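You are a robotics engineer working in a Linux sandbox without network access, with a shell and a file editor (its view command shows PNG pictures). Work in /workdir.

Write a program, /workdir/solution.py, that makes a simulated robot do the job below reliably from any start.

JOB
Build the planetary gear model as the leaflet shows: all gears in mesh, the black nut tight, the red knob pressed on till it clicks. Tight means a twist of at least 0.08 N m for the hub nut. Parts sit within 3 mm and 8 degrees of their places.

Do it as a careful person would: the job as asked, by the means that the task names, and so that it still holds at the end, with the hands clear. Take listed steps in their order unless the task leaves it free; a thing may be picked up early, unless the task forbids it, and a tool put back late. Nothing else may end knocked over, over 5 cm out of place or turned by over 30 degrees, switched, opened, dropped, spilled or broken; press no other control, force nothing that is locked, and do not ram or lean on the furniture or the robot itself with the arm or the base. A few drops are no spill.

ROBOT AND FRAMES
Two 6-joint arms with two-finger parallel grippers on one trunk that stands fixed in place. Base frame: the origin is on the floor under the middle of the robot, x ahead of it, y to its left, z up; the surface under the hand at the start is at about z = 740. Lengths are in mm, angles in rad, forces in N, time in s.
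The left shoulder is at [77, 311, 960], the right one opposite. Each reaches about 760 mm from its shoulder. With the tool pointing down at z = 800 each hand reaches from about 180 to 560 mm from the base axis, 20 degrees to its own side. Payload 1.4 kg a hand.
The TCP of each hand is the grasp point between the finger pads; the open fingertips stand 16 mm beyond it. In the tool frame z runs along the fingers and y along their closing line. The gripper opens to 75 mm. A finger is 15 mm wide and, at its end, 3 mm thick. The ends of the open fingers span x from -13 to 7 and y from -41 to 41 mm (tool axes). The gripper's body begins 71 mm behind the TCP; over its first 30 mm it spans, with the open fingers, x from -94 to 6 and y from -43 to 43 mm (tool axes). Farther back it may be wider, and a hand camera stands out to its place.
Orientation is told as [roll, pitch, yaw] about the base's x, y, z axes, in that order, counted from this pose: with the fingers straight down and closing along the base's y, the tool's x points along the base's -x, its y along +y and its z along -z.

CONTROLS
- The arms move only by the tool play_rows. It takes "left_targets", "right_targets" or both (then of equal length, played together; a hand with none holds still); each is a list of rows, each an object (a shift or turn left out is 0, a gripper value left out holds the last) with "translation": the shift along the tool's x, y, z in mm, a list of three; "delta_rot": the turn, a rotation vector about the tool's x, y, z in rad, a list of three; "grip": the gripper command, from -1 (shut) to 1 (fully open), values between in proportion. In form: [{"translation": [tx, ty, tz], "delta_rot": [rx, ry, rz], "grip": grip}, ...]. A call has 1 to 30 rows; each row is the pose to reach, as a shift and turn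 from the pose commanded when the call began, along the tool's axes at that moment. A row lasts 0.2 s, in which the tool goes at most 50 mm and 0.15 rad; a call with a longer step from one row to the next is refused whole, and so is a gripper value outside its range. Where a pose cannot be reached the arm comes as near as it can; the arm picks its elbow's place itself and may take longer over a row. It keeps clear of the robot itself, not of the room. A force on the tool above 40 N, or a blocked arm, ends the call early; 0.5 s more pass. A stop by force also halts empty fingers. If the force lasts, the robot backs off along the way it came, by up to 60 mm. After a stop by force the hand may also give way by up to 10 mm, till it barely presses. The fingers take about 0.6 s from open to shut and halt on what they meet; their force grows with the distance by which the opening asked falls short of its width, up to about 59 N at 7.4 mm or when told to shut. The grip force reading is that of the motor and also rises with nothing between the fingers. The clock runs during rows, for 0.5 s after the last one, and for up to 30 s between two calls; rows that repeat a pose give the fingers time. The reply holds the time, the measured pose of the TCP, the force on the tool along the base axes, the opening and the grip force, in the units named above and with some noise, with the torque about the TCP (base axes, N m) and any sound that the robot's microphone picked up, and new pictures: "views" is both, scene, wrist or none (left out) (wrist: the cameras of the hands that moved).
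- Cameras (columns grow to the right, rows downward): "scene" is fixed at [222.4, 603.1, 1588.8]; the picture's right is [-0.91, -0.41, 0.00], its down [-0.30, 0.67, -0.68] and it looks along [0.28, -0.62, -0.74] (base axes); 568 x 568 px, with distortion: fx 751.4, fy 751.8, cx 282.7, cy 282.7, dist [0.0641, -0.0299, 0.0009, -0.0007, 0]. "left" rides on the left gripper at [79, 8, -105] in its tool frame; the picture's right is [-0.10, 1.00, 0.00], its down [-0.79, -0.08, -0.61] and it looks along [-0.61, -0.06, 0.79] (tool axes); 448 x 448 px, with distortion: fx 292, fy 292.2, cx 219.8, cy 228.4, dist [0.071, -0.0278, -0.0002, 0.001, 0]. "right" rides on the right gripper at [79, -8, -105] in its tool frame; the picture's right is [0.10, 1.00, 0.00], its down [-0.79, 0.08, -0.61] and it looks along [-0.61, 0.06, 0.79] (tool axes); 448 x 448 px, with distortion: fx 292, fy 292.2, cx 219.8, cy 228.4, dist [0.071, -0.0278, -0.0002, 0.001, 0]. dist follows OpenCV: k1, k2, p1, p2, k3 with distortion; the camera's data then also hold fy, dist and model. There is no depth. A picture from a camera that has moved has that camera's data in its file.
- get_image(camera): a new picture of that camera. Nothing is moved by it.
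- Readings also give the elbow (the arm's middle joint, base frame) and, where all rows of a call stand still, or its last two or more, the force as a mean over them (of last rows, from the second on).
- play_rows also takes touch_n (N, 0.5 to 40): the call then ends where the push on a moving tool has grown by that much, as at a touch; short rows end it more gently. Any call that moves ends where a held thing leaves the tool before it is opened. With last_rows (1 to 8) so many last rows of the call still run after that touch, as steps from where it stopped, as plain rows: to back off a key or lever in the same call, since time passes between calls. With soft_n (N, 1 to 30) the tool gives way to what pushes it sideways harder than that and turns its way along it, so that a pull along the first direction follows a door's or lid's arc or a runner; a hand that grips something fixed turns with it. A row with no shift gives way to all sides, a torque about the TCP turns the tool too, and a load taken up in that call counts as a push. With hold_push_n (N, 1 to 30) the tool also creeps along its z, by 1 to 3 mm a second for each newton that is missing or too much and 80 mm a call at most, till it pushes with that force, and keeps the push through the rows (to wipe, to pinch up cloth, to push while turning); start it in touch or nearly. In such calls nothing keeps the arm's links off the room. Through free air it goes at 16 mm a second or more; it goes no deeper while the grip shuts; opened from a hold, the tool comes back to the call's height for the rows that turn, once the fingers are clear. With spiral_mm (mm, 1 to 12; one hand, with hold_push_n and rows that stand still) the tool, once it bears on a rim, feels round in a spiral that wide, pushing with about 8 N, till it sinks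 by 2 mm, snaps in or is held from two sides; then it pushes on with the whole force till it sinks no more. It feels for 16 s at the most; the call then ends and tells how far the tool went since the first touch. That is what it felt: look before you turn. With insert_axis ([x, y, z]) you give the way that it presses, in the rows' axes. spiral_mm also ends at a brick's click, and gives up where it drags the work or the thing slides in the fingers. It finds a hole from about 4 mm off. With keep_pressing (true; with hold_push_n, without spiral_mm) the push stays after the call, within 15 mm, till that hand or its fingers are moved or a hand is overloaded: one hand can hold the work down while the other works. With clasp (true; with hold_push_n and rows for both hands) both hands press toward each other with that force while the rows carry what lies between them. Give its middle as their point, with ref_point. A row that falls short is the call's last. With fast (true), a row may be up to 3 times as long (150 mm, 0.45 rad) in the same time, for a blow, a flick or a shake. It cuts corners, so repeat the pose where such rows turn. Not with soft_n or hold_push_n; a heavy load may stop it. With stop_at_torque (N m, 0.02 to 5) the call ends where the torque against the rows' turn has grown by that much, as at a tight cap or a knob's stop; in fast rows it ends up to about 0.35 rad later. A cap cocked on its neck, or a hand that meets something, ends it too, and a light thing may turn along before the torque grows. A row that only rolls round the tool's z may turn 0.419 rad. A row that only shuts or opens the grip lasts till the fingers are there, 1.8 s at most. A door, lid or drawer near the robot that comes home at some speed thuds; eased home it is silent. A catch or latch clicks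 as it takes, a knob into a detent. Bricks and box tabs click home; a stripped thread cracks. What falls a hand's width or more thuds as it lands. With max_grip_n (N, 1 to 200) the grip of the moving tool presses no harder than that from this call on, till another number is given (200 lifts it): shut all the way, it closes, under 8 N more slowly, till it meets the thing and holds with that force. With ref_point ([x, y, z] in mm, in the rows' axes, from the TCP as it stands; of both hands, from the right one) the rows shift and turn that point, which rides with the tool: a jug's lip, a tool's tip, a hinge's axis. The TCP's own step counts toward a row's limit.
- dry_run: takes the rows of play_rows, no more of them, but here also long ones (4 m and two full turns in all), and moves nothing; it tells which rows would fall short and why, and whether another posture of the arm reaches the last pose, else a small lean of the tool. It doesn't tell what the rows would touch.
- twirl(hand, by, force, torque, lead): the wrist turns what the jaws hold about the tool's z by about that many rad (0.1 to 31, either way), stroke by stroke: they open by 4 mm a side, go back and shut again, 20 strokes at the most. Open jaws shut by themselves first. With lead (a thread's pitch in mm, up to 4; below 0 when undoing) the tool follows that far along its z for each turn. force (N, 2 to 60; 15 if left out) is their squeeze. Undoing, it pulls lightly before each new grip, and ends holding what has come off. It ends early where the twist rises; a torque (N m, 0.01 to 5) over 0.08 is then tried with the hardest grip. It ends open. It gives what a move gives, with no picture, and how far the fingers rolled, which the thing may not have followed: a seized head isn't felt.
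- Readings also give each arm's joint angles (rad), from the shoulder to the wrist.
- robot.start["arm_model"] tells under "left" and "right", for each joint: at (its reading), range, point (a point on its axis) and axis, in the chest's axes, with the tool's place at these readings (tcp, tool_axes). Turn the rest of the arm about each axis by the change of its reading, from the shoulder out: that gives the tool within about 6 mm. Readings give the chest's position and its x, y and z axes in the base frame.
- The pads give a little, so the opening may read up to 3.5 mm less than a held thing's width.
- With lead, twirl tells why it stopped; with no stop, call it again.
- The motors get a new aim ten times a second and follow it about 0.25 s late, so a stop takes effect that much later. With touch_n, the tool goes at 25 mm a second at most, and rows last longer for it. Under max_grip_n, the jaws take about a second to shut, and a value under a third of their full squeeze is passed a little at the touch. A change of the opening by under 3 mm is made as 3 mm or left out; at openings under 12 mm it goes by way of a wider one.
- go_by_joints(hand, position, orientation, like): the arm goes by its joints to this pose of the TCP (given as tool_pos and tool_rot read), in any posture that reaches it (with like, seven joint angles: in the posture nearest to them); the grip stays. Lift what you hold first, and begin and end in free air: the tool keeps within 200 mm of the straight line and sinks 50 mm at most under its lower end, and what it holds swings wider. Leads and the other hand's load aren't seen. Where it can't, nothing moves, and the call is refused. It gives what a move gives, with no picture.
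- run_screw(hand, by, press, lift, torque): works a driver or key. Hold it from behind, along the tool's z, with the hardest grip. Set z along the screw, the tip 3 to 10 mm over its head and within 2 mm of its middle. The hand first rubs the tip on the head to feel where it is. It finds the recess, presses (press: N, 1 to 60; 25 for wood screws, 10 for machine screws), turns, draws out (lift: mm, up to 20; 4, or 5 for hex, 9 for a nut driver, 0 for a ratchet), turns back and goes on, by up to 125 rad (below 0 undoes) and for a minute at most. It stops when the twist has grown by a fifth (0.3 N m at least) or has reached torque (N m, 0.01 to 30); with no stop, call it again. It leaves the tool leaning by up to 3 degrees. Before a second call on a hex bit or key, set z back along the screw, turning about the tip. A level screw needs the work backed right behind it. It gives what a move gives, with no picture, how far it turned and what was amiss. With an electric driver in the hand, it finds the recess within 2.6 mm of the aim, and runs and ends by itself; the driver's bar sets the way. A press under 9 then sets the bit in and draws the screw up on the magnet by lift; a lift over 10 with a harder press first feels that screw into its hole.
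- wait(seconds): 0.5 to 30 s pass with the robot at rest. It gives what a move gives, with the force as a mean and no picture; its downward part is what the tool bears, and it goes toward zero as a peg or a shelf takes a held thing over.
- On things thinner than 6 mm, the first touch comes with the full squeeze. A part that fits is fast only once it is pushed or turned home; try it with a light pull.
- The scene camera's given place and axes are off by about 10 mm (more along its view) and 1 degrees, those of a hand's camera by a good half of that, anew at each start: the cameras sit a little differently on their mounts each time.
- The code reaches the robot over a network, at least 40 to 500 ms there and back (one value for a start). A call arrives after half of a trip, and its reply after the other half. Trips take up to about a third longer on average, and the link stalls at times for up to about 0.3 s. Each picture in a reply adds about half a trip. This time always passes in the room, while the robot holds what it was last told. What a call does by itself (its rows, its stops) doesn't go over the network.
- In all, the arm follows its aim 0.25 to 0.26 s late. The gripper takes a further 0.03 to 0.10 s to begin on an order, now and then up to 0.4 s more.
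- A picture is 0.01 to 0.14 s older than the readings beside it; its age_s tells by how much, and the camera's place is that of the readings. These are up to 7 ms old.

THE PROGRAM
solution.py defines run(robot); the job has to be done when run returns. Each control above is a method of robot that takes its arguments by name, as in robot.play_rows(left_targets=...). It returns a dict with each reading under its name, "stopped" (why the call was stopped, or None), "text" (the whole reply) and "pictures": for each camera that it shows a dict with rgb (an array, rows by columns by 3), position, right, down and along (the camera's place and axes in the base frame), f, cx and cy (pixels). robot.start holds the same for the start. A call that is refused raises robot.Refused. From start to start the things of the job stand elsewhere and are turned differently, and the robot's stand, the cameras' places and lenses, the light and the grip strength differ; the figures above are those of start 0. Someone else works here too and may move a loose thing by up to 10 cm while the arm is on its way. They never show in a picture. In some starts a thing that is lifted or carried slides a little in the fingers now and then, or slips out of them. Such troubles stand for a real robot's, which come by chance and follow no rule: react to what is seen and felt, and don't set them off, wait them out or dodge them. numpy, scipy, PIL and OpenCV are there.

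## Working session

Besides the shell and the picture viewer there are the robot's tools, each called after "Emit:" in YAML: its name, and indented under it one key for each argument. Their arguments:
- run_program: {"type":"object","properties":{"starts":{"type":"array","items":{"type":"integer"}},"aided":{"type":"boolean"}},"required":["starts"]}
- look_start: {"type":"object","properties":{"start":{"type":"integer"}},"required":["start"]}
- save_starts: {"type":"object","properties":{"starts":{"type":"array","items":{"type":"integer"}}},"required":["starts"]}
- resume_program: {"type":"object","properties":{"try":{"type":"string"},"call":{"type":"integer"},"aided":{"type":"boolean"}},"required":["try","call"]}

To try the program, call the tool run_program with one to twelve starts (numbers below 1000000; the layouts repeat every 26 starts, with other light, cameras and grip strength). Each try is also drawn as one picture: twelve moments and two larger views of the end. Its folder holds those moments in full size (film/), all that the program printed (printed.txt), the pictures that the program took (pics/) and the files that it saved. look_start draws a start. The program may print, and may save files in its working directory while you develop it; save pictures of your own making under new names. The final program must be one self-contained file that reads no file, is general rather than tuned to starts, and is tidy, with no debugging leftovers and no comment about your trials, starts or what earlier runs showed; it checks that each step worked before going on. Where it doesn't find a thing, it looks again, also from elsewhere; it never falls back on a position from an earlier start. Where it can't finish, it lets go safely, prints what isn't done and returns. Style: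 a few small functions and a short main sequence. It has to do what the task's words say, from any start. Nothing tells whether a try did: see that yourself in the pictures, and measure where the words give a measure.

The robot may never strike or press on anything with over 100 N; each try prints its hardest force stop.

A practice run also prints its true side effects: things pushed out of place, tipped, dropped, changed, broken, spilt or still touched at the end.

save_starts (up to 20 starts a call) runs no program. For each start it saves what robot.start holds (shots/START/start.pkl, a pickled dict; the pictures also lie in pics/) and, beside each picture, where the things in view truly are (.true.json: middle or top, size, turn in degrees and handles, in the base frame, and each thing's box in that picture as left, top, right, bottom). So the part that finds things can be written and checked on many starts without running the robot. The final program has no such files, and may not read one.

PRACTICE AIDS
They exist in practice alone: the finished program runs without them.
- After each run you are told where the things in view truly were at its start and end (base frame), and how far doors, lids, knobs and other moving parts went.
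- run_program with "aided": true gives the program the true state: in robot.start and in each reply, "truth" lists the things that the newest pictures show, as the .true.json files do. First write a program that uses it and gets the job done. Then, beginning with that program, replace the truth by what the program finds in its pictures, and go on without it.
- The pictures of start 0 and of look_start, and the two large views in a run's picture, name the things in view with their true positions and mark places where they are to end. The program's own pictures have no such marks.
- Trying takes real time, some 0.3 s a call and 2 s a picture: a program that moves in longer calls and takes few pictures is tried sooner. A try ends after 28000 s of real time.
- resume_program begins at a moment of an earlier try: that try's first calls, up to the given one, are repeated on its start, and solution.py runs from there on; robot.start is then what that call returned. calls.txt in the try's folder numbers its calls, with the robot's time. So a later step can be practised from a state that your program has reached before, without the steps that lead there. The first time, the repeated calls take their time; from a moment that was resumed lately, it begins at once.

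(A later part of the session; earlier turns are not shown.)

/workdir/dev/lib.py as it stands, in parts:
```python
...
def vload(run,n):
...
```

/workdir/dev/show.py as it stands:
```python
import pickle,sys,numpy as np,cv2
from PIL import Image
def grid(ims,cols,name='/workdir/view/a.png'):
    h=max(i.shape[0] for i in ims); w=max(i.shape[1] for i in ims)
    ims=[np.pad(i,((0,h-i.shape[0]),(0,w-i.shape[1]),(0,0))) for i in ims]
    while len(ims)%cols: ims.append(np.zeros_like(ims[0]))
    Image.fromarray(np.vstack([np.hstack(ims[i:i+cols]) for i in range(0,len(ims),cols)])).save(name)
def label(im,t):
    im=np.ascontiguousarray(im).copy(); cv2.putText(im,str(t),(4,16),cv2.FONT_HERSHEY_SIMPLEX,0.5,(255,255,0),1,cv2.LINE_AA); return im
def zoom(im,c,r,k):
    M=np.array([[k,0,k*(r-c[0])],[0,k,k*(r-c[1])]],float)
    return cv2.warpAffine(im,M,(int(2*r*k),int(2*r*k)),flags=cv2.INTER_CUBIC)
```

```bash
cd /workdir/runs; grep -c MISHAP 042_*/log.txt | tr '\n' ' '; grep -n -E "  bearing \[" 042_start124/log.txt | head -30 | cut -c1-150; grep -B12 -A22 -m1 MISHAP 042_start124/log.txt | cut -c1-170
```

```text
042_start114/log.txt:0 042_start123/log.txt:0 042_start124/log.txt:12 042_start125/log.txt:0 042_start126/log.txt:0 042_start128/log.txt:0 042_start129/log.txt:0 042_start130/log.txt:0 042_start131/log.txt:0 042_start140/log.txt:0 042_start144/log.txt:0 042_start147/log.txt:0 33: 150 c81     bearing [457.6 161.8 746.1] 0.0 0.61 TRUE-me [2.4 0.2 5.4] foot [752.0, 759.0] tilt 0 yaw -90.0
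34: 150 c81     bearing [457.5 108.5 746.5] 1.0 0.55 TRUE-me [2.5 1.5 5.1] foot [752.0, 759.0] tilt 0 yaw -90.0
35: 150 c81     bearing [457.1  55.6 747.5] 1.0 0.50 TRUE-me [2.9 2.4 4. ] foot [752.0, 759.0] tilt 0 yaw -90.0
60: 219 c120    bearing [457.4 163.8 751.9] 1.0 0.63 TRUE-me [ 2.6 -1.9 -0.4] foot [752.0, 759.0] tilt 0 yaw -90.0
61: 219 c120    bearing [457.8 111.4 751.9] 1.0 0.61 TRUE-me [ 2.2 -1.4 -0.4] foot [752.0, 759.0] tilt 0 yaw -90.0
62: 219 c120    bearing [458.1  59.1 752.5] 1.0 0.55 TRUE-me [ 2.  -1.1 -1. ] foot [752.0, 759.0] tilt 0 yaw -90.0
66: 230 c124    bearing [458.5 111.6 754.6] 0.0 0.60 TRUE-me [ 1.5 -1.6 -3.1] foot [752.0, 759.0] tilt 0 yaw -90.0
67: 230 c124    bearing [457.8 164.2 754.4] 1.0 0.57 TRUE-me [ 2.2 -2.2 -2.9] foot [752.0, 759.0] tilt 0 yaw -90.0
68: 230 c124    bearing [459.1  59.5 754.6] 1.0 0.47 TRUE-me [ 1.  -1.6 -3.1] foot [752.0, 759.0] tilt 0 yaw -90.0
102: 300 c152    bearing [452.7 159.4 752.4] 1.0 0.53 TRUE-me [ 7.3  2.6 -0.9] foot [752.0, 759.0] tilt 0 yaw -90.0
103: 300 c152    bearing [452.3 106.9 752.9] 1.0 0.46 TRUE-me [ 7.6  3.  -1.4] foot [752.0, 759.0] tilt 0 yaw -90.0
107: 304 c155    bearing [453.7 160.5 751. ] 1.0 0.44 TRUE-me [6.2 1.4 0.5] foot [752.0, 759.0] tilt 0 yaw -90.0
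108: 304 c155    bearing [453.7 108.  751.6] 1.0 0.41 TRUE-me [ 6.3  2.  -0.1] foot [752.0, 759.0] tilt 0 yaw -90.0
156: 416 c205    bearing [459.1 161.8 749.7] 2.0 0.57 TRUE-me [0.8 0.1 1.8] foot [752.0, 759.0] tilt 0 yaw -90.0
161: 421 c208    bearing [459.1 161.3 748.9] 2.0 0.58 TRUE-me [0.9 0.6 2.6] foot [752.0, 759.0] tilt 0 yaw -90.0
166: 428 c212    bearing [458.4 163.4 747. ] 1.0 0.34 TRUE-me [ 0.6 -1.5  5.5] foot [752.0, 759.0] tilt 1 yaw -87.0
170: 430 c214    bearing [464.8 166.8 743.1] 22.0 0.45 TRUE-me [-6.9 -5.4  9.6] foot [752.0, 759.0] tilt 0 yaw -92.0
174: 433 c216    bearing [458.  162.2 748.3] 2.0 0.57 TRUE-me [ 0.9 -0.2  3.2] foot [752.0, 759.0] tilt 0 yaw -92.0
179: 438 c219    bearing [458.  161.3 749. ] 2.0 0.54 TRUE-me [0.9 0.6 2.5] foot [752.0, 759.0] tilt 0 yaw -92.0
189: 458 c231    bearing [446.6 159.5 751. ] 29.0 0.54 TRUE-me [14.7  2.3  4. ] foot [749.0, 768.0] tilt 34 yaw -86.0
196: 472 c240    bearing [450.1 159.7 750. ] 30.0 0.54 TRUE-me [11.1  2.1  5. ] foot [749.0, 768.0] tilt 34 yaw -86.0
203: 484 c249    bearing [447.4 159.5 751. ] 30.0 0.54 TRUE-me [13.8  2.3  4. ] foot [749.0, 768.0] tilt 34 yaw -86.0
210: 496 c258    bearing [448.5 159.7 750.5] 31.0 0.54 TRUE-me [12.7  2.1  4.5] foot [749.0, 768.0] tilt 34 yaw -86.0
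217: 509 c267    bearing [448.1 160.1 750.7] 30.0 0.54 TRUE-me [13.2  1.8  4.3] foot [749.0, 768.0] tilt 34 yaw -86.0
224: 521 c276    bearing [449.5 159.8 750.5] 30.0 0.54 TRUE-me [11.7  1.9  4.5] foot [749.0, 768.0] tilt 34 yaw -86.0
231: 534 c285    bearing [451.4 159.4 746.9] 1.0 0.39 TRUE-me [11.5  2.5  7.6] foot [749.0, 768.0] tilt 34 yaw -86.0
238: 545 c294    bearing [448.7 159.5 750.9] 29.0 0.53 TRUE-me [12.6  2.3  4.1] foot [749.0, 768.0] tilt 34 yaw -86.0
245: 559 c303    bearing [449.2 159.3 749.5] 32.0 0.54 TRUE-me [12.   2.4  5.5] foot [749.0, 768.0] tilt 34 yaw -86.0
252: 571 c312    bearing [448.6 159.4 750.3] 33.0 0.41 TRUE-me [12.6  3.3  4.8] foot [749.0, 768.0] tilt 34 yaw -86.0
259: 583 c321    bearing [451.9 158.5 746.9] 1.0 0.37 TRUE-me [11.1  3.5  7.6] foot [749.0, 768.0] tilt 34 yaw -86.0
 433 c216    bearing [458.  162.2 748.3] 2.0 0.57 TRUE-me [ 0.9 -0.2  3.2] foot [752.0, 759.0] tilt 0 yaw -92.0
 433 c216    noticed 71 bearing [458.1 162.2 751.8] [-7.9 -5.2  5.4] TRUE-me [ 0.9 -0.2  3.2] foot [752.0, 759.0] tilt 0 yaw -92.0
 433 c216  drag bearing left cost 1.42 tilt 0.60
 438 c218     land [1.1 0.3 2.4] [-0.1 -0.5  0. ] [-1.   6.  -2.4  4.4 -0.   0.6] [ 2.9 -3.5 -2.8 -0.1 -3.3  2.2]
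 438 c219  rack [457.4 108.6 738.3] [ 0.   1.9 89.5] 0.58
 438 c219    bearing [458.  161.3 749. ] 2.0 0.54 TRUE-me [0.9 0.6 2.5] foot [752.0, 759.0] tilt 0 yaw -92.0
 438 c219    noticed 72 bearing [458.1 161.4 752.5] [ 0.  -0.8  0.8] TRUE-me [0.9 0.6 2.5] foot [752.0, 759.0] tilt 0 yaw -92.0
 438 c219  drag bearing left cost 1.42 tilt 0.60
 443 c220     drag from 0 [ 4.1 -1.2 -6.4 -0.  -0.   0. ]
 445 c223  rack [456.9 108.3 736.1] [ 0.2  1.  89.7] 0.58
 445 c223     at [-4.3  2.3 -0.8] slip [-4.3  2.3]
 448 c225  rack [457.2 108.6 737.3] [ 0.1  1.9 89.6] 0.56
 448 c225  MISHAP Mishap("the bearing isn't where it was") 
 453 c228  checkpoint bearing
 458 c231  rack [442.3 108.4 742.5] [ 0.7  0.8 89.6] 0.50
 458 c231    bearing [446.6 159.5 751. ] 29.0 0.54 TRUE-me [14.7  2.3  4. ] foot [749.0, 768.0] tilt 34 yaw -86.0
 458 c231    noticed 76 bearing [448.3 159.7 754. ] [-9.8 -1.7  1.5] TRUE-me [14.7  2.3  4. ] foot [749.0, 768.0] tilt 34 yaw -86.0
 458 c231  plan bearing left [290. -40. 740.] cost 3.07 tilt 0.09 rolls [0.6, -0.4]
 463 c234  rack [444.1 108.6 740.7] [ 0.3  1.3 89.5] 0.53
 463 c234  MISHAP Mishap("the bearing isn't where it was") 
 468 c237  checkpoint bearing
 472 c240  rack [445.6 108.2 741.7] [ 0.3  0.7 89.7] 0.51
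 472 c240    bearing [450.1 159.7 750. ] 30.0 0.54 TRUE-me [11.1  2.1  5. ] foot [749.0, 768.0] tilt 34 yaw -86.0
 472 c240    noticed 78 bearing [451.9 159.9 753. ] [ 3.6  0.1 -1. ] TRUE-me [11.1  2.1  5. ] foot [749.0, 768.0] tilt 34 yaw -86.0
 472 c240  plan bearing left [290. -40. 740.] cost 3.00 tilt 0.08 rolls [0.3, -0.7]
 476 c243  rack [452.5 108.9 738.4] [ 0.7  0.6 90. ] 0.55
 476 c243  MISHAP Mishap("the bearing isn't where it was") 
 481 c246  checkpoint bearing
 484 c249  rack [443.  108.2 742.5] [ 0.7  0.7 89.7] 0.52
 484 c249    bearing [447.4 159.5 751. ] 30.0 0.54 TRUE-me [13.8  2.3  4. ] foot [749.0, 768.0] tilt 34 yaw -86.0
 484 c249    noticed 80 bearing [449.2 159.7 754. ] [-2.7 -0.2  1. ] TRUE-me [13.8  2.3  4. ] foot [749.0, 768.0] tilt 34 yaw -86.0
 484 c249  plan bearing left [290. -40. 740.] cost 3.08 tilt 0.08 rolls [0.3, -0.7]
 488 c252  rack [452.4 108.8 738.4] [ 0.8  0.8 90.1] 0.55
 488 c252  MISHAP Mishap("the bearing isn't where it was") 
 493 c255  checkpoint bearing
```

```bash
cd /workdir/runs && sed -n 150,173p 042_start124/log.txt | cut -c1-170; grep -h -E "drag (bearing|knob|nut|sun|crank|ring|keeper)" 03*/log.txt 04*/log.txt | awk '{print $4}' | sort | uniq -c; grep -l "drag bearing" */log.txt; cd ../dev; cat > t37.py <<'E'
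from lib import *
grid([label(zoom(vload(sys.argv[1],n).rgb,(224,170),150,1.3),n) for n in range(*map(int,sys.argv[2:]))],4)
E
python t37.py 042_start124 67 79
```

```text
 399 c196     press 1 [ 0.7 -0.2 -0.4 -0.2  0.3 -0.5] TRUE-me [ 1.8 -0.3  1.4] foot [755.0, 762.0] tilt 0 yaw 112.0
 404 c200    base 65 [ 0.7 -1.5  0.6  0.1 -0.   0.1] 0.53
 404 c200    settle 65 bearing [ 0.1  0.2 -0.2 -0.4  0.6 -1.1] 0.47 col 1.00 TRUE-me [1.6 0.8 0.6] foot [755.0, 762.0] tilt 0 yaw 112.0
 404 c200  checkpoint bearing
 404 c200  drag bearing left cost 1.51 tilt 0.60
 416 c205  rack [458.1 109.5 739. ] [-0.2  1.8 89.6] 0.55
 416 c205    bearing [459.1 161.8 749.7] 2.0 0.57 TRUE-me [0.8 0.1 1.8] foot [752.0, 759.0] tilt 0 yaw -90.0
 416 c205    noticed 66 bearing [459.2 161.9 753.2] [1.7 0.1 3.7] TRUE-me [0.8 0.1 1.8] foot [752.0, 759.0] tilt 0 yaw -90.0
 416 c205  drag bearing left cost 1.42 tilt 0.60
 421 c207     land [ 2.4 -0.2  2.7] [-0.3 -0.2  0.1] [-1.9  2.5  7.4 -5.2  3.6 -2.5] [ 2.5 -1.1 -3.8  1.7 -3.3  2.4]
 421 c208  rack [457.8 109.  738.1] [-0.1  1.6 89.5] 0.59
 421 c208    bearing [459.1 161.3 748.9] 2.0 0.58 TRUE-me [0.9 0.6 2.6] foot [752.0, 759.0] tilt 0 yaw -90.0
 421 c208    noticed 67 bearing [459.1 161.4 752.4] [-0.1 -0.4 -0.9] TRUE-me [0.9 0.6 2.6] foot [752.0, 759.0] tilt 0 yaw -90.0
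 421 c208  drag bearing left cost 1.42 tilt 0.60
 426 c209     drag from 0 [ 3.7 -0.8 -7.1 -0.  -0.   0. ]
 428 c212  rack [457.7 110.8 736.1] [-0.   1.6 89.7] 0.56
 428 c212    bearing [458.4 163.4 747. ] 1.0 0.34 TRUE-me [ 0.6 -1.5  5.5] foot [752.0, 759.0] tilt 1 yaw -87.0
 428 c212    noticed 69 bearing [458.4 163.5 750.5] [-0.7  2.1 -1.9] TRUE-me [ 0.6 -1.5  5.5] foot [752.0, 759.0] tilt 1 yaw -87.0
 428 c212     at [-2.8  4.3 -1.1] slip [-2.1  2.2]
 430 c214  rack [457.2 108.7 735.8] [-0.   1.3 89.5] 0.59
 430 c214    bearing [464.8 166.8 743.1] 22.0 0.45 TRUE-me [-6.9 -5.4  9.6] foot [752.0, 759.0] tilt 0 yaw -92.0
 430 c214    noticed 70 bearing [465.9 167.4 746.4] [ 7.5  3.9 -4.1] TRUE-me [-6.9 -5.4  9.6] foot [752.0, 759.0] tilt 0 yaw -92.0
 430 c214     at [-13.2   3.9  -1.1] slip [-20.  -2.]
 433 c216  rack [457.9 109.5 737.4] [ 0.   1.7 89.8] 0.58
     21 bearing
      3 keeper
025_start32/log.txt
030_start64/log.txt
030_start73/log.txt
032_start64/log.txt
042_start124/log.txt
```

View /workdir/view/a.png

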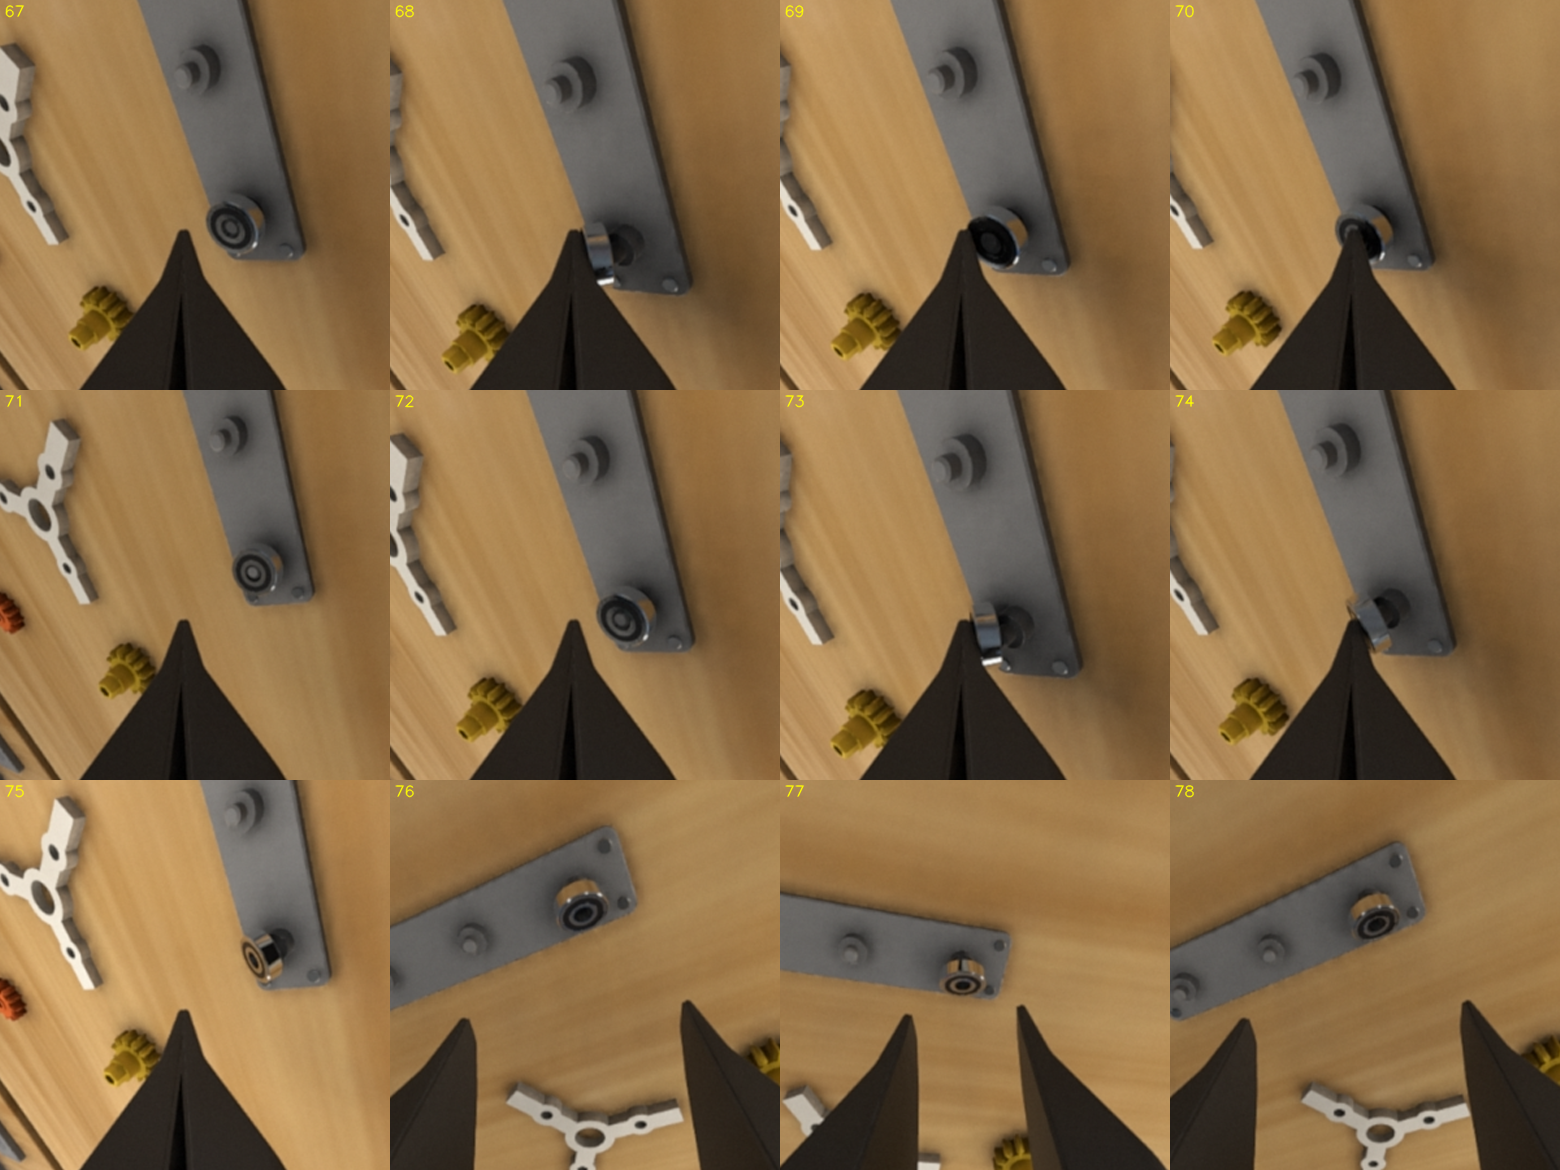

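```bash
cd /workdir; ls; wc -l src/*.py; du -sh runs; cat src/h_plan.py
```

```text
__pycache__
dev
pics
runs
shots
solution.py
src
start0
view
   84 src/a_geo.py
   71 src/b_shape.py
  136 src/c_parts.py
  228 src/d_see.py
   51 src/e_kin.py
  185 src/f_arm.py
  378 src/g_bench.py
  167 src/h_plan.py
  175 src/i_work.py
  254 src/j_build.py
   41 src/x_dev.py
   39 src/y_main.py
   14 src/z_probe.py
    5 src/z_res.py
    5 src/z_room.py
   14 src/z_try.py
 1847 total
6.7G	runs
# ---------------------------------------------------------------- choosing the hand, the grip and the place

Grip = namedtuple("Grip", "frame width fits")  # the tool's frame in the part's; whether it will do for building in
Move = namedtuple("Move", "arm grip goal final")
PITCHES = (0, 0.25, 0.45, 0.6, 0.72, 0.82, -0.45)
PLAY = 16  # mm by which the fingers open wider than the part


def grips(width, spots, fits=True, pitches=PITCHES, frame=np.eye(4)):
    """Grips with the pads' middle at each (x, y, z, yaw), the tool pitched about the line on which they close."""
    return [Grip(frame @ flat(*spot) @ tipped(-pitch) @ DOWN @ pose(-PAD), width, fits and abs(pitch) < 0.3)
            for spot in spots for pitch in pitches]


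def all_round(x, y, z, count=24, start=0.0):
    return [(x, y, z, start + yaw) for yaw in circle(count)]


LAID = inv(KNOB.rests[0])
RIGHTING = grips(18.8, [(6, 0, 9.4, np.pi)], False, [0.82], LAID)[0]  # a grip by which the lying knob can be stood up
GRIPS = {
    BASE: grips(7.6, all_round(0, 0, 57)),
    BEARING: grips(21, all_round(0, 0, 6.5)),
    PLANET: grips(39.7, all_round(0, 0, 8, 12, np.pi / 12)),
    SUN: grips(20, all_round(0, 0, 23)) + grips(18, all_round(0, 0, 31), False, (0.9, 1.0)),
    RING: grips(13.4, [spot for angle in circle(18) + np.pi / 36
                       for spot in all_round(57.9 * np.cos(angle), 57.9 * np.sin(angle), 8, 2, angle + np.pi / 2)]),
    KEEPER: [grip for skew in (0, -0.35, 0.35) for x, y in PINS
             for grip in grips(19, all_round(x, y, 5.5, 2, np.arctan2(y, x) + skew), not skew)],
    CRANK: grips(25, all_round(0, 0, 5.5, 2)) + grips(6, all_round(52, 0, 16), False),
    NUT: grips(27.4, all_round(0, 0, 11)),
    KNOB: (grips(18.8, all_round(0, 0, 19)) + grips(18.8, all_round(6, 0, 9.4, 2), False, (*PITCHES, 0.87, -0.25, -0.64), LAID)
           + grips(26, all_round(0, 0, 9, 2, np.pi / 2), False, frame=LAID)),
}


def strain(arm, tools, spare=0.04):
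    """How awkward each of these tool frames is for the arm; infinite if it can't come down on it with some rad to spare."""
    (joints, room), high, trunk = joints_of(arm.foot, tools), joints_of(arm.foot, raised(tools, 25))[1], off_trunk(tools)
    cost = 2 * np.arccos(np.clip(-tools[..., 2, 2], -1, 1)) + 0.15 * np.abs(joints[..., 5]) + 2 * np.maximum(0.35 - room, 0)
    return np.where((np.minimum(room, high) > spare) & (trunk > 12), cost + np.maximum(40 - trunk, 0) / 60, np.inf)


def crowding(reliefs, arm, tool, openings):
    """How close the hand and wrist come to other things there, by a narrow and a wide relief; infinite if they would touch."""
    wrist = tool @ flat(*-HAND) @ DOWN @ flat(yaw=-joints_of(arm.foot, tool)[0][5])
    points = np.concatenate([carry(wrist, MOTOR)] + [carry(tool, hand_points(opening)) for opening in openings])
    narrow, wide = (relief.headroom(points) for relief in reliefs)
    return np.inf if narrow < -3.5 else 0.6 * (wide < -3.5)


def best_move(bench, arms, part, goals, costs, final, spare=0.04):
    """The easiest way for one of the arms to take the part to one of the goals, or None."""
    reliefs, options, sunk = [Relief(bench.others(part), margin) for margin in (3, 8)], [], part.sunk
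    for arm, grip in product(arms, GRIPS[part.kind]):
        tool = part.frame @ grip.frame
        cost = strain(arm, tool) if grip.fits or not final else np.inf
        if cost < np.inf and len(goals):
            way = gap(arm.tool, tool)
            cost += 6 * abs(tool[2, 1]) + 0.1 * length(way[3:]) + 0.2 * arm.parked - (length(way[:2]) < 25 and length(way[3:]) < 0.07)
            cost += crowding(reliefs, arm, raised(tool, sunk), (grip.width, grip.width + PLAY))
            totals = cost + costs + strain(arm, goals @ grip.frame, spare) * (1 + final)
            options += [(totals[index], Move(arm, grip, goals[index], final)) for index in totals.argsort()[:24]]
    best, found = np.inf, None
    for cost, move in sorted(options, key=lambda option: option[0]):
        if cost >= best:
            break
        cost += crowding(reliefs, move.arm, move.goal @ move.grip.frame, (move.grip.width, move.grip.width + 10))
        if cost < best:
            best, found = cost, move
    if found: log("plan", part.kind.name, found.arm.side, "final" if final else found.goal[:3, 3], "cost %.2f" % best, "tilt %.2f" % tilt_of(part.frame @ found.grip.frame @ DOWN), "rolls", [joints_of(found.arm.foot, f @ found.grip.frame)[0][5].round(1) for f in (part.frame, found.goal)])  # dev
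    return found


def clear_of_trunk(frames):
    """Whether a base in each of these frames leaves the hand room at all its pins."""
    return (frames[..., 0, :2] @ np.transpose(PINS)).min(-1) + frames[..., 0, 3] > 291


def builders(bench):
    """The arms that reach all over the base with the fingers pointing down."""
    return [arm for arm in bench.arms if 250 < length((bench.base.centre - arm.foot)[:2]) < 435 and clear_of_trunk(bench.base.frame)]


def free_places(bench, part, rest, arms):
    """Frames in which the part would lie like rest on bare table, handy for one of these arms; and what speaks against each."""
    bare = (Relief(bench.others(part), 0).heights == TABLE) * bench.table
    cells = np.mgrid[0:480:20, 200:1200:20].reshape(2, -1).T
    room = cv2.distanceTransform(bare, cv2.DIST_L2, 5)[tuple(cells.T)] - part.kind.radius
    spots = cells + Relief.CORNER
    strays, ways = np.array([np.abs(length(spots - arm.foot[:2]) - 350) for arm in arms]), length(spots - part.centre[:2])
    cramp = np.maximum((110 if part.kind is KNOB else 50) - room, 0) / 30 + np.maximum(310 - spots[:, 0], 0) / 50
    costs = strays.min(0) / 100 + cramp + ways / 1000 + (ways < 40)
    if part is bench.base:
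        costs += np.minimum(strays.max(0), 100) / 50
    elif bench.site is not None:
        room = np.minimum(room, length(spots - bench.site) - BASE.radius - part.kind.radius)
    good = np.flatnonzero((room > (8 if part is bench.base else 22)) & (strays.min(0) < 75) & (spots[:, 0] > 240))
    good = good[costs[good].argsort()[:150]]
    turns = [flat(yaw=yaw) @ pose(-part.kind.middle * [1, 1, 0]) @ rest for yaw in circle(12)]
    frames = (np.array([flat(*spot, TABLE) for spot in spots[good]]).reshape(-1, 1, 4, 4) @ turns).reshape(-1, 4, 4)
    keep = clear_of_trunk(flat(-8) @ frames) | (part is not bench.base)
    return frames[keep], np.repeat(costs[good], len(turns))[keep]


def moves(bench, arms, part, seats):
    """Moves in the order in which they are wanted, None for each that can't be made: straight to a seat; upright to a place
    from which it can go there; for the lying knob, to where it can be stood up."""
    takers = len(seats) and builders(bench) or bench.arms
    yield best_move(bench, arms, part, seats, 0, True, 0.28 if builders(bench) else 0.04)
    goals, costs = free_places(bench, part, np.eye(4), takers)
    costs += 3 * np.min([strain(arm, goals @ grip.frame) for arm in takers for grip in GRIPS[part.kind] if grip.fits], 0)
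    yield best_move(bench, arms, part, goals, costs, False)
    if tilt_of(part.frame) > 1:
        goals, costs = free_places(bench, part, KNOB.rests[0], takers)
        tools, relief, points = goals @ RIGHTING.frame, Relief(bench.others(part), 12), hand_points(RIGHTING.width + PLAY)
        costs += 3 * np.min([strain(arm, tools) for arm in takers], 0) + [9 * (relief.headroom(carry(tool, points)) < -3.5) for tool in tools]
        yield best_move(bench, arms, part, goals, costs, False)


def next_move(bench, arms, part, seats):
    """The most wanted move that one of these arms can make, else one by the other arm; or None."""
    rest = [arm for arm in bench.arms if arm not in arms]
    return next((move for group in (arms, rest) if group for move in moves(bench, group, part, seats) if move), None)


def first_to_move(bench):
    """The base, if there is room for it where it can be built on; else a loose part on the emptiest such site,
    which is kept free from now on."""
    base, cleared = bench.base, copy(bench)
    if next_move(bench, bench.arms, base, []):
        return base
    loose = [part for part in bench.others(base) if part.kind not in (RACK, BEARING) and not part.lost]
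    cleared.parts = [part for part in bench.parts if part not in loose]
    goals, costs = free_places(cleared, base, np.eye(4), bench.arms)
    costs += sum(3 * (length(goals[:, :2, 3] - part.centre[:2]) < BASE.radius + part.kind.radius + 10) for part in loose)
    move = best_move(cleared, bench.arms, base, goals, costs, False)
    if not move:
        return base
    bench.site = move.goal[:2, 3]
    return min(loose, key=lambda part: length(part.centre[:2] - bench.site) - part.kind.radius)


def best_drag(bench, arms, part):
    """The arm, and the tool frames from and to which its shut fingertips can drag the part nearer: they come down
    beyond its hub and catch on that, or in its hole."""
    reliefs, points = [Relief(bench.others(part), margin) for margin in (3, 8)], part.points
    axis = part.centre if tilt_of(part.frame) > 1 else part.frame[:3, 3]
    radii, options, lift = length((points - axis)[:, :2]), [], [0, 0, part.sunk]
    for arm, side, lean, aside in product(arms, (-1, 1), np.arange(0.6, 1.2, 0.05), (0, -0.4, 0.4, -0.8, 0.8)):
        top = flat(*axis[:2], points[radii < radii.min() + 4, 2].max(), np.arctan2(*(axis - arm.foot)[1::-1]))
        away = np.array([np.cos(aside), np.sin(aside), 0])
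        start = top @ pose((17 - radii.min()) * away) @ tipped(-lean) @ flat(yaw=side * np.pi / 2) @ DOWN @ flat(-1, 0, -16)
        shift, cost = -70 * top[:3, :3] @ away, strain(arm, start)
        if cost < np.inf:
            cost += 2 * abs(aside) + 0.1 * length(gap(arm.tool, start)[3:])
            cost += 3 * (min(reliefs[1].headroom(points + lift + share * shift) for share in (0.5, 1)) < -5)
            cost += sum(crowding(reliefs, arm, pose(lift + share * shift) @ start, (0,)) for share in (0, 0.5, 1))
        options.append((cost, arm, start, pose(shift) @ start))
    cost, *drag = min(options, key=lambda option: option[0])
    log("drag", part.kind.name, drag[0].side, "cost %.2f" % cost, "tilt %.2f" % tilt_of(drag[1] @ DOWN))  # dev
    if cost == np.inf:
        part.lost = True
        raise Mishap(f"the {part.kind.name} is out of reach")
    return drag
```

```bash
cd /workdir; cat src/g_bench.py
```

```text
# ---------------------------------------------------------------- finding things

LYING = [4, 4, 3, 0.012, 0.012, 0.15]  # the doubt about a part that lies on the table
ARM_DOUBT = np.r_[0.007, 0.006, 0.006, 0.045, 0.035, 0.045, [0.5] * 3, [0.007] * 3, 3, 3, 2]  # that about an arm's errors
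REACH = 790  # mm from an arm's foot within which its fingertips get at a thing
COUNTS = {RACK: 1, PLANET: 3, SUN: 1, RING: 1, KEEPER: 1, CRANK: 1, NUT: 1, KNOB: 1, BEARING: 3}


def viewpoints(arm, point, distance, parts, yaws=(0, -0.5, 0.5, -1, 1, -1.4, 1.4), pitches=(0, 0.2, 0.4, 0.6, 0.8)):
    """Free tool frames from which the point shows in the middle of the picture's open half, plainest first."""
    heading, frames = np.arctan2(*(point - arm.foot)[1::-1]), []
    relief, points = Relief([part for part in parts if part is not arm.load], 15), arm.points()
    back = pose(np.array([0.33, 0, -0.94]) * distance - arm.mount[:3, 3])
    for yaw, pitch in sorted(product(yaws, pitches), key=lambda pair: abs(pair[0]) + 1.5 * abs(pair[1])):
        frame = pose(point) @ flat(yaw=heading + yaw) @ tipped(-pitch) @ DOWN @ back
        if joints_of(arm.foot, frame)[1] > 0.05 and off_trunk(frame) > 15 and relief.headroom(carry(frame, points)) > 20:
            frames.append(frame)
    return frames


def calibrate(arms, groups):
    """Corrects the arms so that all sightings of the base agree. A group holds the sightings of one place, each as
    (view, the base's frame in the camera's). Gives the last place; or None, and changes nothing, if they don't agree."""
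    guesses, before = [group[0][0].pose @ group[0][1] for group in groups], [arm.errors for arm in arms]

    def places(values):
        return [flat(*guess[:2, 3] + 30 * part[:2], TABLE, yaw_of(guess) + 0.2 * part[2])
                for guess, part in zip(guesses, values[30:].reshape(-1, 3))]

    def misfit(values):
        for arm, errors in zip(arms, values[:30].reshape(2, 15) * ARM_DOUBT):
            arm.correct(errors)
        gaps = [gap(place, tool_of(view.arm.foot, view.joints + view.arm.offsets) @ view.arm.mount @ seen)
                for place, group in zip(places(values), groups) for view, seen in group]
        gaps = np.ravel(np.multiply(gaps, [1, 1, 1, 200, 200, 200]))
        return np.r_[values, gaps / (1 + gaps ** 2 / 2) ** 0.25]

    values = least_squares(misfit, np.zeros(30 + 3 * len(groups)), max_nfev=30).x
    spread = np.percentile(np.abs(misfit(values)[-6 * len(groups[-1]):]), 70)
    log("calibrated %.2f %.1f" % (spread, np.abs(values).max()), [a.errors * ([1e3] * 6 + [1] * 3 + [1e3] * 3 + [1] * 3) for a in arms], truly(Part(BASE, places(values)[-1])))  # dev
    if spread < 2 and np.abs(values).max() < 4.5:
        return places(values)[-1]
    for arm, errors in zip(arms, before):
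        arm.correct(errors)


def find_fingers(arm, views):
    """Corrects the camera's mount by where the open fingers show in its pictures."""
    views = [arm.own(view) for view in views if view.arm is arm]
    for view in views:
        view.blockers = [(BODY, flat(20))]
    frame, support = fit(views, fingers(views[0].opening), np.eye(4), [6, 6, 6, 0.002, 0.002, 0.002], widths=(12, 8) + WIDE)
    log("fingers", frame[:3, 3], support)  # dev
    if support < FOUND:
        raise Mishap(f"the {arm.side} camera doesn't show the fingers")
    arm.seen_mount = inv(frame) @ arm.seen_mount
    arm.correct(arm.errors)


def table_in(views):
    """Which cells of a relief are table: the outline round the largest patch of wood within reach."""
    colours = np.array([top_view(view, Relief.CORNER, np.array(Relief.SHAPE) // 4, TABLE, 4) for view in views])
    spots = Relief.CORNER + 4 * np.moveaxis(np.indices(colours.shape[1:]), 0, 2)
    near = np.any([length(spots - view.arm.foot[:2]) < REACH for view in views], 0)
    patches = ndimage.label(ndimage.binary_opening(near & (2 * (colours == WOOD).sum(0) > (colours < 9).sum(0)), iterations=3))[0]
    cells = np.argwhere(patches == np.bincount(patches.ravel())[1:].argmax() + 1)
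    return cv2.fillConvexPoly(np.zeros(Relief.SHAPE, np.uint8), cv2.convexHull(4 * cells[:, ::-1].astype(np.int32)), 1)


def bearing_rests(rack, point):
    """How a bearing seen near this point may lie at the rack: on a peg, leaning on a post, on the strip or beside it."""
    x, y = carry(inv(rack), point)[:2]
    post = min(POSTS, key=lambda post: abs(post[0] - x))
    distance, rests = np.hypot(x - post[0], y), []
    if distance < 13:
        rests.append(flat(*post, 12))
    if 6 < distance < 24:
        rests.append(flat(*post, 0, np.arctan2(y, x - post[0])) @ flat(14, 0, 8.8) @ tipped(0.37))
    if distance > 12:
        rests.append(flat(x, y, 5 if abs(x) < 75 and abs(y) < 18 else 0))
    return [rack @ rest for rest in rests]


class Bench:
    """The two arms and what is known of the things on the table."""

    def __init__(self, robot):
        self.robot, self.arms = robot, [Arm(robot, "right"), Arm(robot, "left")]
        self.arms[1].partner, self.arms[0].partner = self.arms
        self.parts, self.sightings, self.base, self.table, self.site = [], [], None, None, None
        TRUTH["bench"] = self  # dev

    def all(self, kind):
        return [part for part in self.parts if part.kind is kind]

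    def others(self, part):
        """The things that stay where they are when this one is carried."""
        return [other for other in self.parts if other is not part and (part is not self.base or other.seat is None)]

    def around(self, part):
        """The meshes that may hide a part."""
        loads = [arm.load for arm in self.arms]
        return [other.placed for other in self.parts if other not in (part, *loads) and not other.lost
                and length(other.centre - part.centre) < 30 + other.kind.radius + part.kind.radius]

    def within_reach(self, point):
        cell = np.clip((point[:2] - Relief.CORNER).astype(int), 0, np.subtract(Relief.SHAPE, 1))
        return self.table[tuple(cell)] and point[0] > 190 and any(length((point - arm.foot)[:2]) < REACH for arm in self.arms)

    def go(self, arm, goal):
        self.park(arm.partner)
        arm.travel(goal, self.parts)

    def look_from(self, arm, frame):
        """A picture from this tool frame, or from as near to it as the arm came."""
        with suppress(Mishap):
            self.go(arm, frame)
        return arm.look()

    def park(self, arm):
        if not arm.parked:
            arm.travel(flat(*arm.foot[:2], 0, arm.sign * 0.6) @ flat(270, 0, 940) @ DOWN, self.parts)
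            arm.parked = True

    def overview(self):
        views = []
        for arm in self.arms:
            arm.open(75)
            for swing, (reach, pitch) in product((0.8, 0.25, -0.3), ((270, -0.2), (360, 0.1), (450, 0.4))):
                views.append(self.look_from(arm, flat(*arm.foot[:2], 0, -arm.sign * swing) @ flat(reach, 0, 950) @ tipped(-pitch) @ DOWN))
        return views

    def views_of(self, point, distance, count):
        """Pictures of a point from a few sides, by the nearer arm."""
        arm = min(self.arms, key=lambda arm: length(arm.foot - point))
        arm.open(75)
        frames = next((frames for extra in (0, 50, 120) if (frames := viewpoints(arm, point, distance + extra, self.parts))), [])
        return [self.look_from(arm, frame) for frame in frames[:3 * count:3]]

    def spot(self, views, kind, known=()):
        """The likeliest places of a kind in the views, apart from each other and from the known places, best first."""
        found, taken = [], list(known)
        for view in views:
            axis = view.pose[:3, :3] @ [0, -0.35, 1]
            centre = view.pose[:3, 3] + axis * (TABLE - view.pose[2, 3]) / axis[2]
            for rest in raised(np.array(kind.rests), TABLE):
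                for score, frame in search(view, kind, rest, centre, 340, 2.5, count=COUNTS.get(kind, 1) + 2):
                    middle = carry(frame, kind.middle)
                    if score > 0.35 and self.within_reach(middle):
                        found.append(search(view, kind, rest, middle, 30 + kind.radius, 1.5)[0])
        found.sort(key=lambda item: -item[0])
        log("spot", kind.name, [("%.2f" % s, carry(f, kind.middle)[:2].round()) for s, f in found[:6]])  # dev
        frames = []
        for score, frame in found:
            middle = carry(frame, kind.middle)
            if score > 0.45 and self.within_reach(middle) and all(length((middle - other)[:2]) > 35 for other in taken):
                frames.append(frame)
                taken.append(middle)
        return frames

    def varied_views(self, arm):
        """Pictures of the base from postures that differ as much as they can."""
        arm.open(75)
        for distance in 240, 300, 370:
            frames = viewpoints(arm, self.base.centre - [0, 0, 12], distance, self.parts, pitches=(-0.3, 0, 0.25, 0.5, 0.7))
            if len(frames) > 5:
                break
        joints, chosen = joints_of(arm.foot, np.reshape(frames, (-1, 4, 4)))[0], [0][:len(frames)]
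        while len(chosen) < min(7, len(frames)):
            chosen.append(length((joints[:, None] - joints[chosen]) * [1, 1, 1, 1, 1, 0.5]).min(1).argmax())
        for index in sorted(chosen, key=lambda index: joints[index, 5] + joints[index, 4]):
            yield self.look_from(arm, frames[index])

    def sightings_by(self, arm):
        """The arm's sightings of the bare base from varied postures, clearest first, without the unusually faint ones."""
        found = []
        for view in self.varied_views(arm):
            old = self.base.frame
            guesses = [frame for score, frame in search(view, BASE, flat(z=TABLE), self.base.centre, 190, 2, count=2) if score > 0.4]
            tries = [fit_part([view], BASE, guess, [15, 15, 15, 0.08, 0.08, 0.1], widths=(12, 8, 8) + WIDE) for guess in [*guesses, old]]
            frame, support = max(tries, key=lambda item: item[1] - length((item[0] - old)[:2, 3]) / 1000 - (tilt_of(item[0]) > 0.17))
            log("sight", view.number, frame[:3, 3], np.degrees(turn_of(frame)), "%.2f" % support, ["%.2f" % s for _, s in tries])  # dev
            if support > FOUND and tilt_of(frame) <= 0.17:
                found.append((support, view, inv(view.pose) @ frame))
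                self.set_base(on_table(frame))
        found.sort(key=lambda item: -item[0])
        return [(view, seen) for support, view, seen in found if support > found[len(found) // 2][0] - 0.1]

    def learn_arms(self):
        """Calibrates both arms on the bare base; tells whether their sightings of it agree."""
        group = [sighting for arm in self.arms for sighting in self.sightings_by(arm)]
        frame = calibrate(self.arms, self.sightings + [group]) if len(group) > 5 else None
        if frame is not None:
            self.set_base(frame)
            self.sightings.append(group)
        return frame is not None

    def find_bearings(self, views, guesses=()):
        """The frames of the bearings at the rack, clearest first."""
        rack, found = self.all(RACK)[0], []
        frame, support = fit_part(views, RACK, rack.frame, [6, 6, 4, 0.012, 0.012, 0.05], widths=(8,) + WIDE)
        log("rack", frame[:3, 3], np.degrees(turn_of(frame)), "%.2f" % support)  # dev
        if support > FOUND:
            rack.frame = frame
        darks = [frame for _, frame in search(views[-1], BEARING, raised(rack.frame, 9), rack.centre, 105, 1.0, [BLACK], 6)]
        for rest in (rest for dark in [*darks, *guesses] for rest in bearing_rests(rack.frame, dark[:3, 3])):
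            tilt = 0.1 if tilt_of(inv(rack.frame) @ rest) > 0.1 else 0.02
            found.append(fit(views, BEARING.mesh, rest, [3, 3, 0.7, tilt, tilt, 0.01], [rack.placed], WIDE))
        frames = []
        for frame, support in sorted(found, key=lambda item: -item[1]):
            if all(length((frame - other)[:2, 3]) > 17 for other in frames) and shows(views[-1], BEARING, frame, support, [rack.placed]):
                frames.append(frame)
                log("  bearing", frame[:3, 3], np.degrees(tilt_of(frame)).round(), "%.2f" % support, truly(Part(BEARING, frame)))  # dev
        return frames

    def at_rack(self, part):
        return part.kind is BEARING and any((np.abs(carry(inv(rack.frame), part.centre)[:2]) < [88, 31]).all() for rack in self.all(RACK))

    def floor(self, point):
        """How high over the table a loose part lies at this point: it may have fallen onto the base's plate."""
        return PLATE * (np.abs(carry(inv(self.base.frame), point)[:2]).max() < 68)

    def candidates(self, view, part):
        """The likeliest frames of a loose part in the view, up to a hand's width from where it was."""
        kind, others, old, found = part.kind, self.lookalikes(part), part.centre, []
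        for rest, floor in product(kind.rests, {0, self.floor(old)}):
            colours = kind.colours[-1:] if floor else kind.colours
            for score, frame in search(view, kind, raised(rest, TABLE + floor), old, 125 + kind.radius, 1.5, colours, len(others) + 2):
                middle = carry(frame, kind.middle)
                apart = all(length((middle - other)[:2]) > kind.radius + 5 for other in others)
                if score > (0.15 if floor else 0.3) and apart and self.within_reach(middle) and self.floor(middle) == floor:
                    found.append((score + floor / 100 - length(middle - old) / 500, frame))
        frames = [frame for _, frame in sorted(found, key=lambda item: -item[0])]
        return frames[:3] if part.lost else [*frames[:2], raised(on_table(part.frame), self.floor(old))]

    def notice(self, view, part):
        """Finds a loose part in the view; tells how far it has gone."""
        kind, old = part.kind, part.centre
        if self.at_rack(part):
            frames = [frame for frame in self.find_bearings([view], [part.frame]) if length(frame[:3, 3] - old) < 20]
        else:
            tries = [fit_part([view], kind, frame, self.doubt(part), self.around(part)) for frame in self.candidates(view, part)]
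            log("  notice", kind.name, ["%.2f" % s for _, s in tries])  # dev
            frames = [frame for frame, support in sorted(tries, key=lambda item: -item[1])
                      if (support > FAINT or kind is BEARING) and shows(view, kind, frame, support, self.around(part))]
        if not frames:
            return np.inf
        part.frame, part.lost = turned_like(kind, frames[0], part.frame), False
        log("  noticed", view.number, kind.name, part.centre, part.centre - old, truly(part))  # dev
        return length((part.centre - old)[:2])

    def doubt(self, part):
        return np.add(LYING, [0, 0, 0, 0.05, 0.05, 0] if 0.1 < tilt_of(part.frame) < 1 else 0)

    def locate(self, view, part):
        return self.sight_base(view) if part is self.base else self.notice(view, part)

    def lookalikes(self, part):
        """The middles of the known parts that might be taken for this one."""
        return [other.centre for other in self.parts if other is not part and not other.lost
                and (other.kind is part.kind or {other.kind, part.kind} == {BEARING, NUT})]

    def guesses(self, part):
        """Frames in which a lost part may lie: where it was, near there, at the rack, or anywhere on the table."""
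        known, spot = self.lookalikes(part), part.centre * [1, 1, 0] + [0, 0, TABLE]
        yield part.frame
        yield from self.spot(self.views_of(spot, 270, 2), part.kind, known)[:3]
        if part.kind is BEARING:
            yield from self.racked(known)
        yield from self.spot(self.overview(), part.kind, known)[:3]

    def racked(self, known=()):
        """The frames of the bearings at the rack, apart from those at the known places."""
        rack = self.all(RACK)[0]
        views = [] if rack.lost else self.views_of(rack.centre, 200, 2)
        if not views or self.notice(views[0], rack) > 25:
            self.seek(rack)
            views = self.views_of(rack.centre, 200, 2)
        return [frame for frame in self.find_bearings(views) if all(length(frame[:3, 3] - place) > 15 for place in known)]

    def seek(self, part):
        old = part.frame
        for guess in self.guesses(part):
            part.frame = turned_like(part.kind, guess, old)
            if any(self.locate(view, part) < np.inf for view in self.views_of(part.centre, 170 + part.kind.radius, 1)):
                return
        part.frame = old
        raise Mishap(f"the {part.kind.name} is nowhere to be seen")

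    def require(self, part):
        """Makes sure that this part's place is known; looks for other lost ones too, lest anything be set down on them."""
        if part.lost:
            self.seek(part)
        for other in self.parts:
            if other.lost:
                with suppress(Mishap):
                    self.seek(other)

    def set_base(self, frame):
        self.base.frame = frame
        for part in self.parts:
            if part.seat is not None:
                part.frame = frame @ part.seat

    def base_guesses(self, view):
        """Where the base was, then where the view suggests that it has been slid to."""
        old = on_table(self.base.frame)
        yield old
        for score, guess in search(view, BASE, flat(z=TABLE), old[:3, 3], 220, 2, list(range(1, 9)), count=3):
            if score > 0.2 and length((guess - old)[:2, 3]) < 125:
                yield turned_like(BASE, guess, old)

    def sight_base(self, view):
        """Places the base, and all that is built on it, by this view; tells how far it has gone."""
        old, found = self.base.frame, []
        held = [(view.arm.load.kind.mesh, view.tool @ view.arm.hold)] if view.arm.load else []
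        fast = [part for part in self.all(KEEPER) if part.home]
        mesh = joined([(BASE.mesh, np.eye(4))] + [(KEEPER.mesh, part.seat) for part in fast])
        riders = [part for part in self.parts if part.seat is not None and part not in (view.arm.load, *fast)]
        for guess in self.base_guesses(view):
            others = held + [(part.kind.mesh, guess @ part.seat) for part in riders]
            found.append(fit([view], mesh, guess, [6, 6, 4, 0.001, 0.001, 0.03], others, (8,) + WIDE))
            log("  base", view.number, gap(old, found[-1][0]) * [1, 1, 1, 57, 57, 57], "%.2f" % found[-1][1])  # dev
            if found[-1][1] > FOUND:
                break
        frame, support = max(found, key=lambda item: item[1])
        self.base.lost = support < FAINT
        if self.base.lost:
            return np.inf
        self.set_base(frame)
        return length((frame - old)[:2, 3])

    def settle(self, view, part, heights=(0,), turns=1):
        """Finds a built-in part over its seat, from these heights and so many turns, and notes how it is turned.
        Tells how far it stands over the seat; infinite if it doesn't show."""
        kind, seat = part.kind, self.base.frame @ part.seat
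        tilt = 0.04 if kind is CRANK else 0.02
        doubt = [0.4 + (kind is RING), 0.4 + (kind is RING), 3 if len(heights) > 1 else 0.7, tilt, tilt, 0.15]
        others = self.around(part) + ([(view.arm.load.kind.mesh, view.tool @ view.arm.hold)] if view.arm.load else [])
        tries = [fit([view], kind.mesh, seat @ flat(z=height, yaw=yaw), doubt, others, (4, 2, 2, 1, 0.7))
                 for height in heights for yaw in circle(turns, kind.same)]
        frame, support = max(tries, key=lambda found: found[1])
        log("  settle", view.number, kind.name, gap(seat, frame) * [1, 1, 1, 57, 57, 57], "%.2f" % support, "col %.2f" % colour_share(view, kind, frame, others), truly(Part(kind, frame)))  # dev
        if not shows(view, kind, frame, support, others):
            return np.inf
        part.frame, part.seat = frame, part.seat @ flat(yaw=yaw_of(inv(seat) @ frame))
        return gap(seat, frame)[2]

    def survey(self):
        """Calibrates the arms on the base, finds the other parts, and makes sure of each from close by."""
        views = self.overview()
        for arm in self.arms:
            find_fingers(arm, views)
        for view in views:
            view.arm.place(view)
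        self.table = table_in(views)
        for frame in self.spot(views, BASE)[:2]:
            self.base = Part(BASE, frame)
            self.parts = [self.base]
            if self.learn_arms() or self.learn_arms():
                break
        else:
            raise Mishap("the base wasn't found")
        for view in views:
            view.arm.place(view)
        self.table = table_in(views)
        middle = flat(*np.argwhere(self.table).mean(0) + Relief.CORNER, TABLE)  # where the search for an unseen part begins
        for kind, count in COUNTS.items():
            frames = self.racked() if kind is BEARING else self.spot(views, kind)
            self.parts += [Part(kind, frame) for frame in frames[:count]]
            self.parts += [Part(kind, middle, lost=True) for _ in range(count - len(frames))]
        for part in sorted(self.parts, key=lambda part: part.centre[1]):
            if part.kind not in (BASE, RACK, BEARING):
                with suppress(Mishap):
                    self.seek(part)
        return True
```

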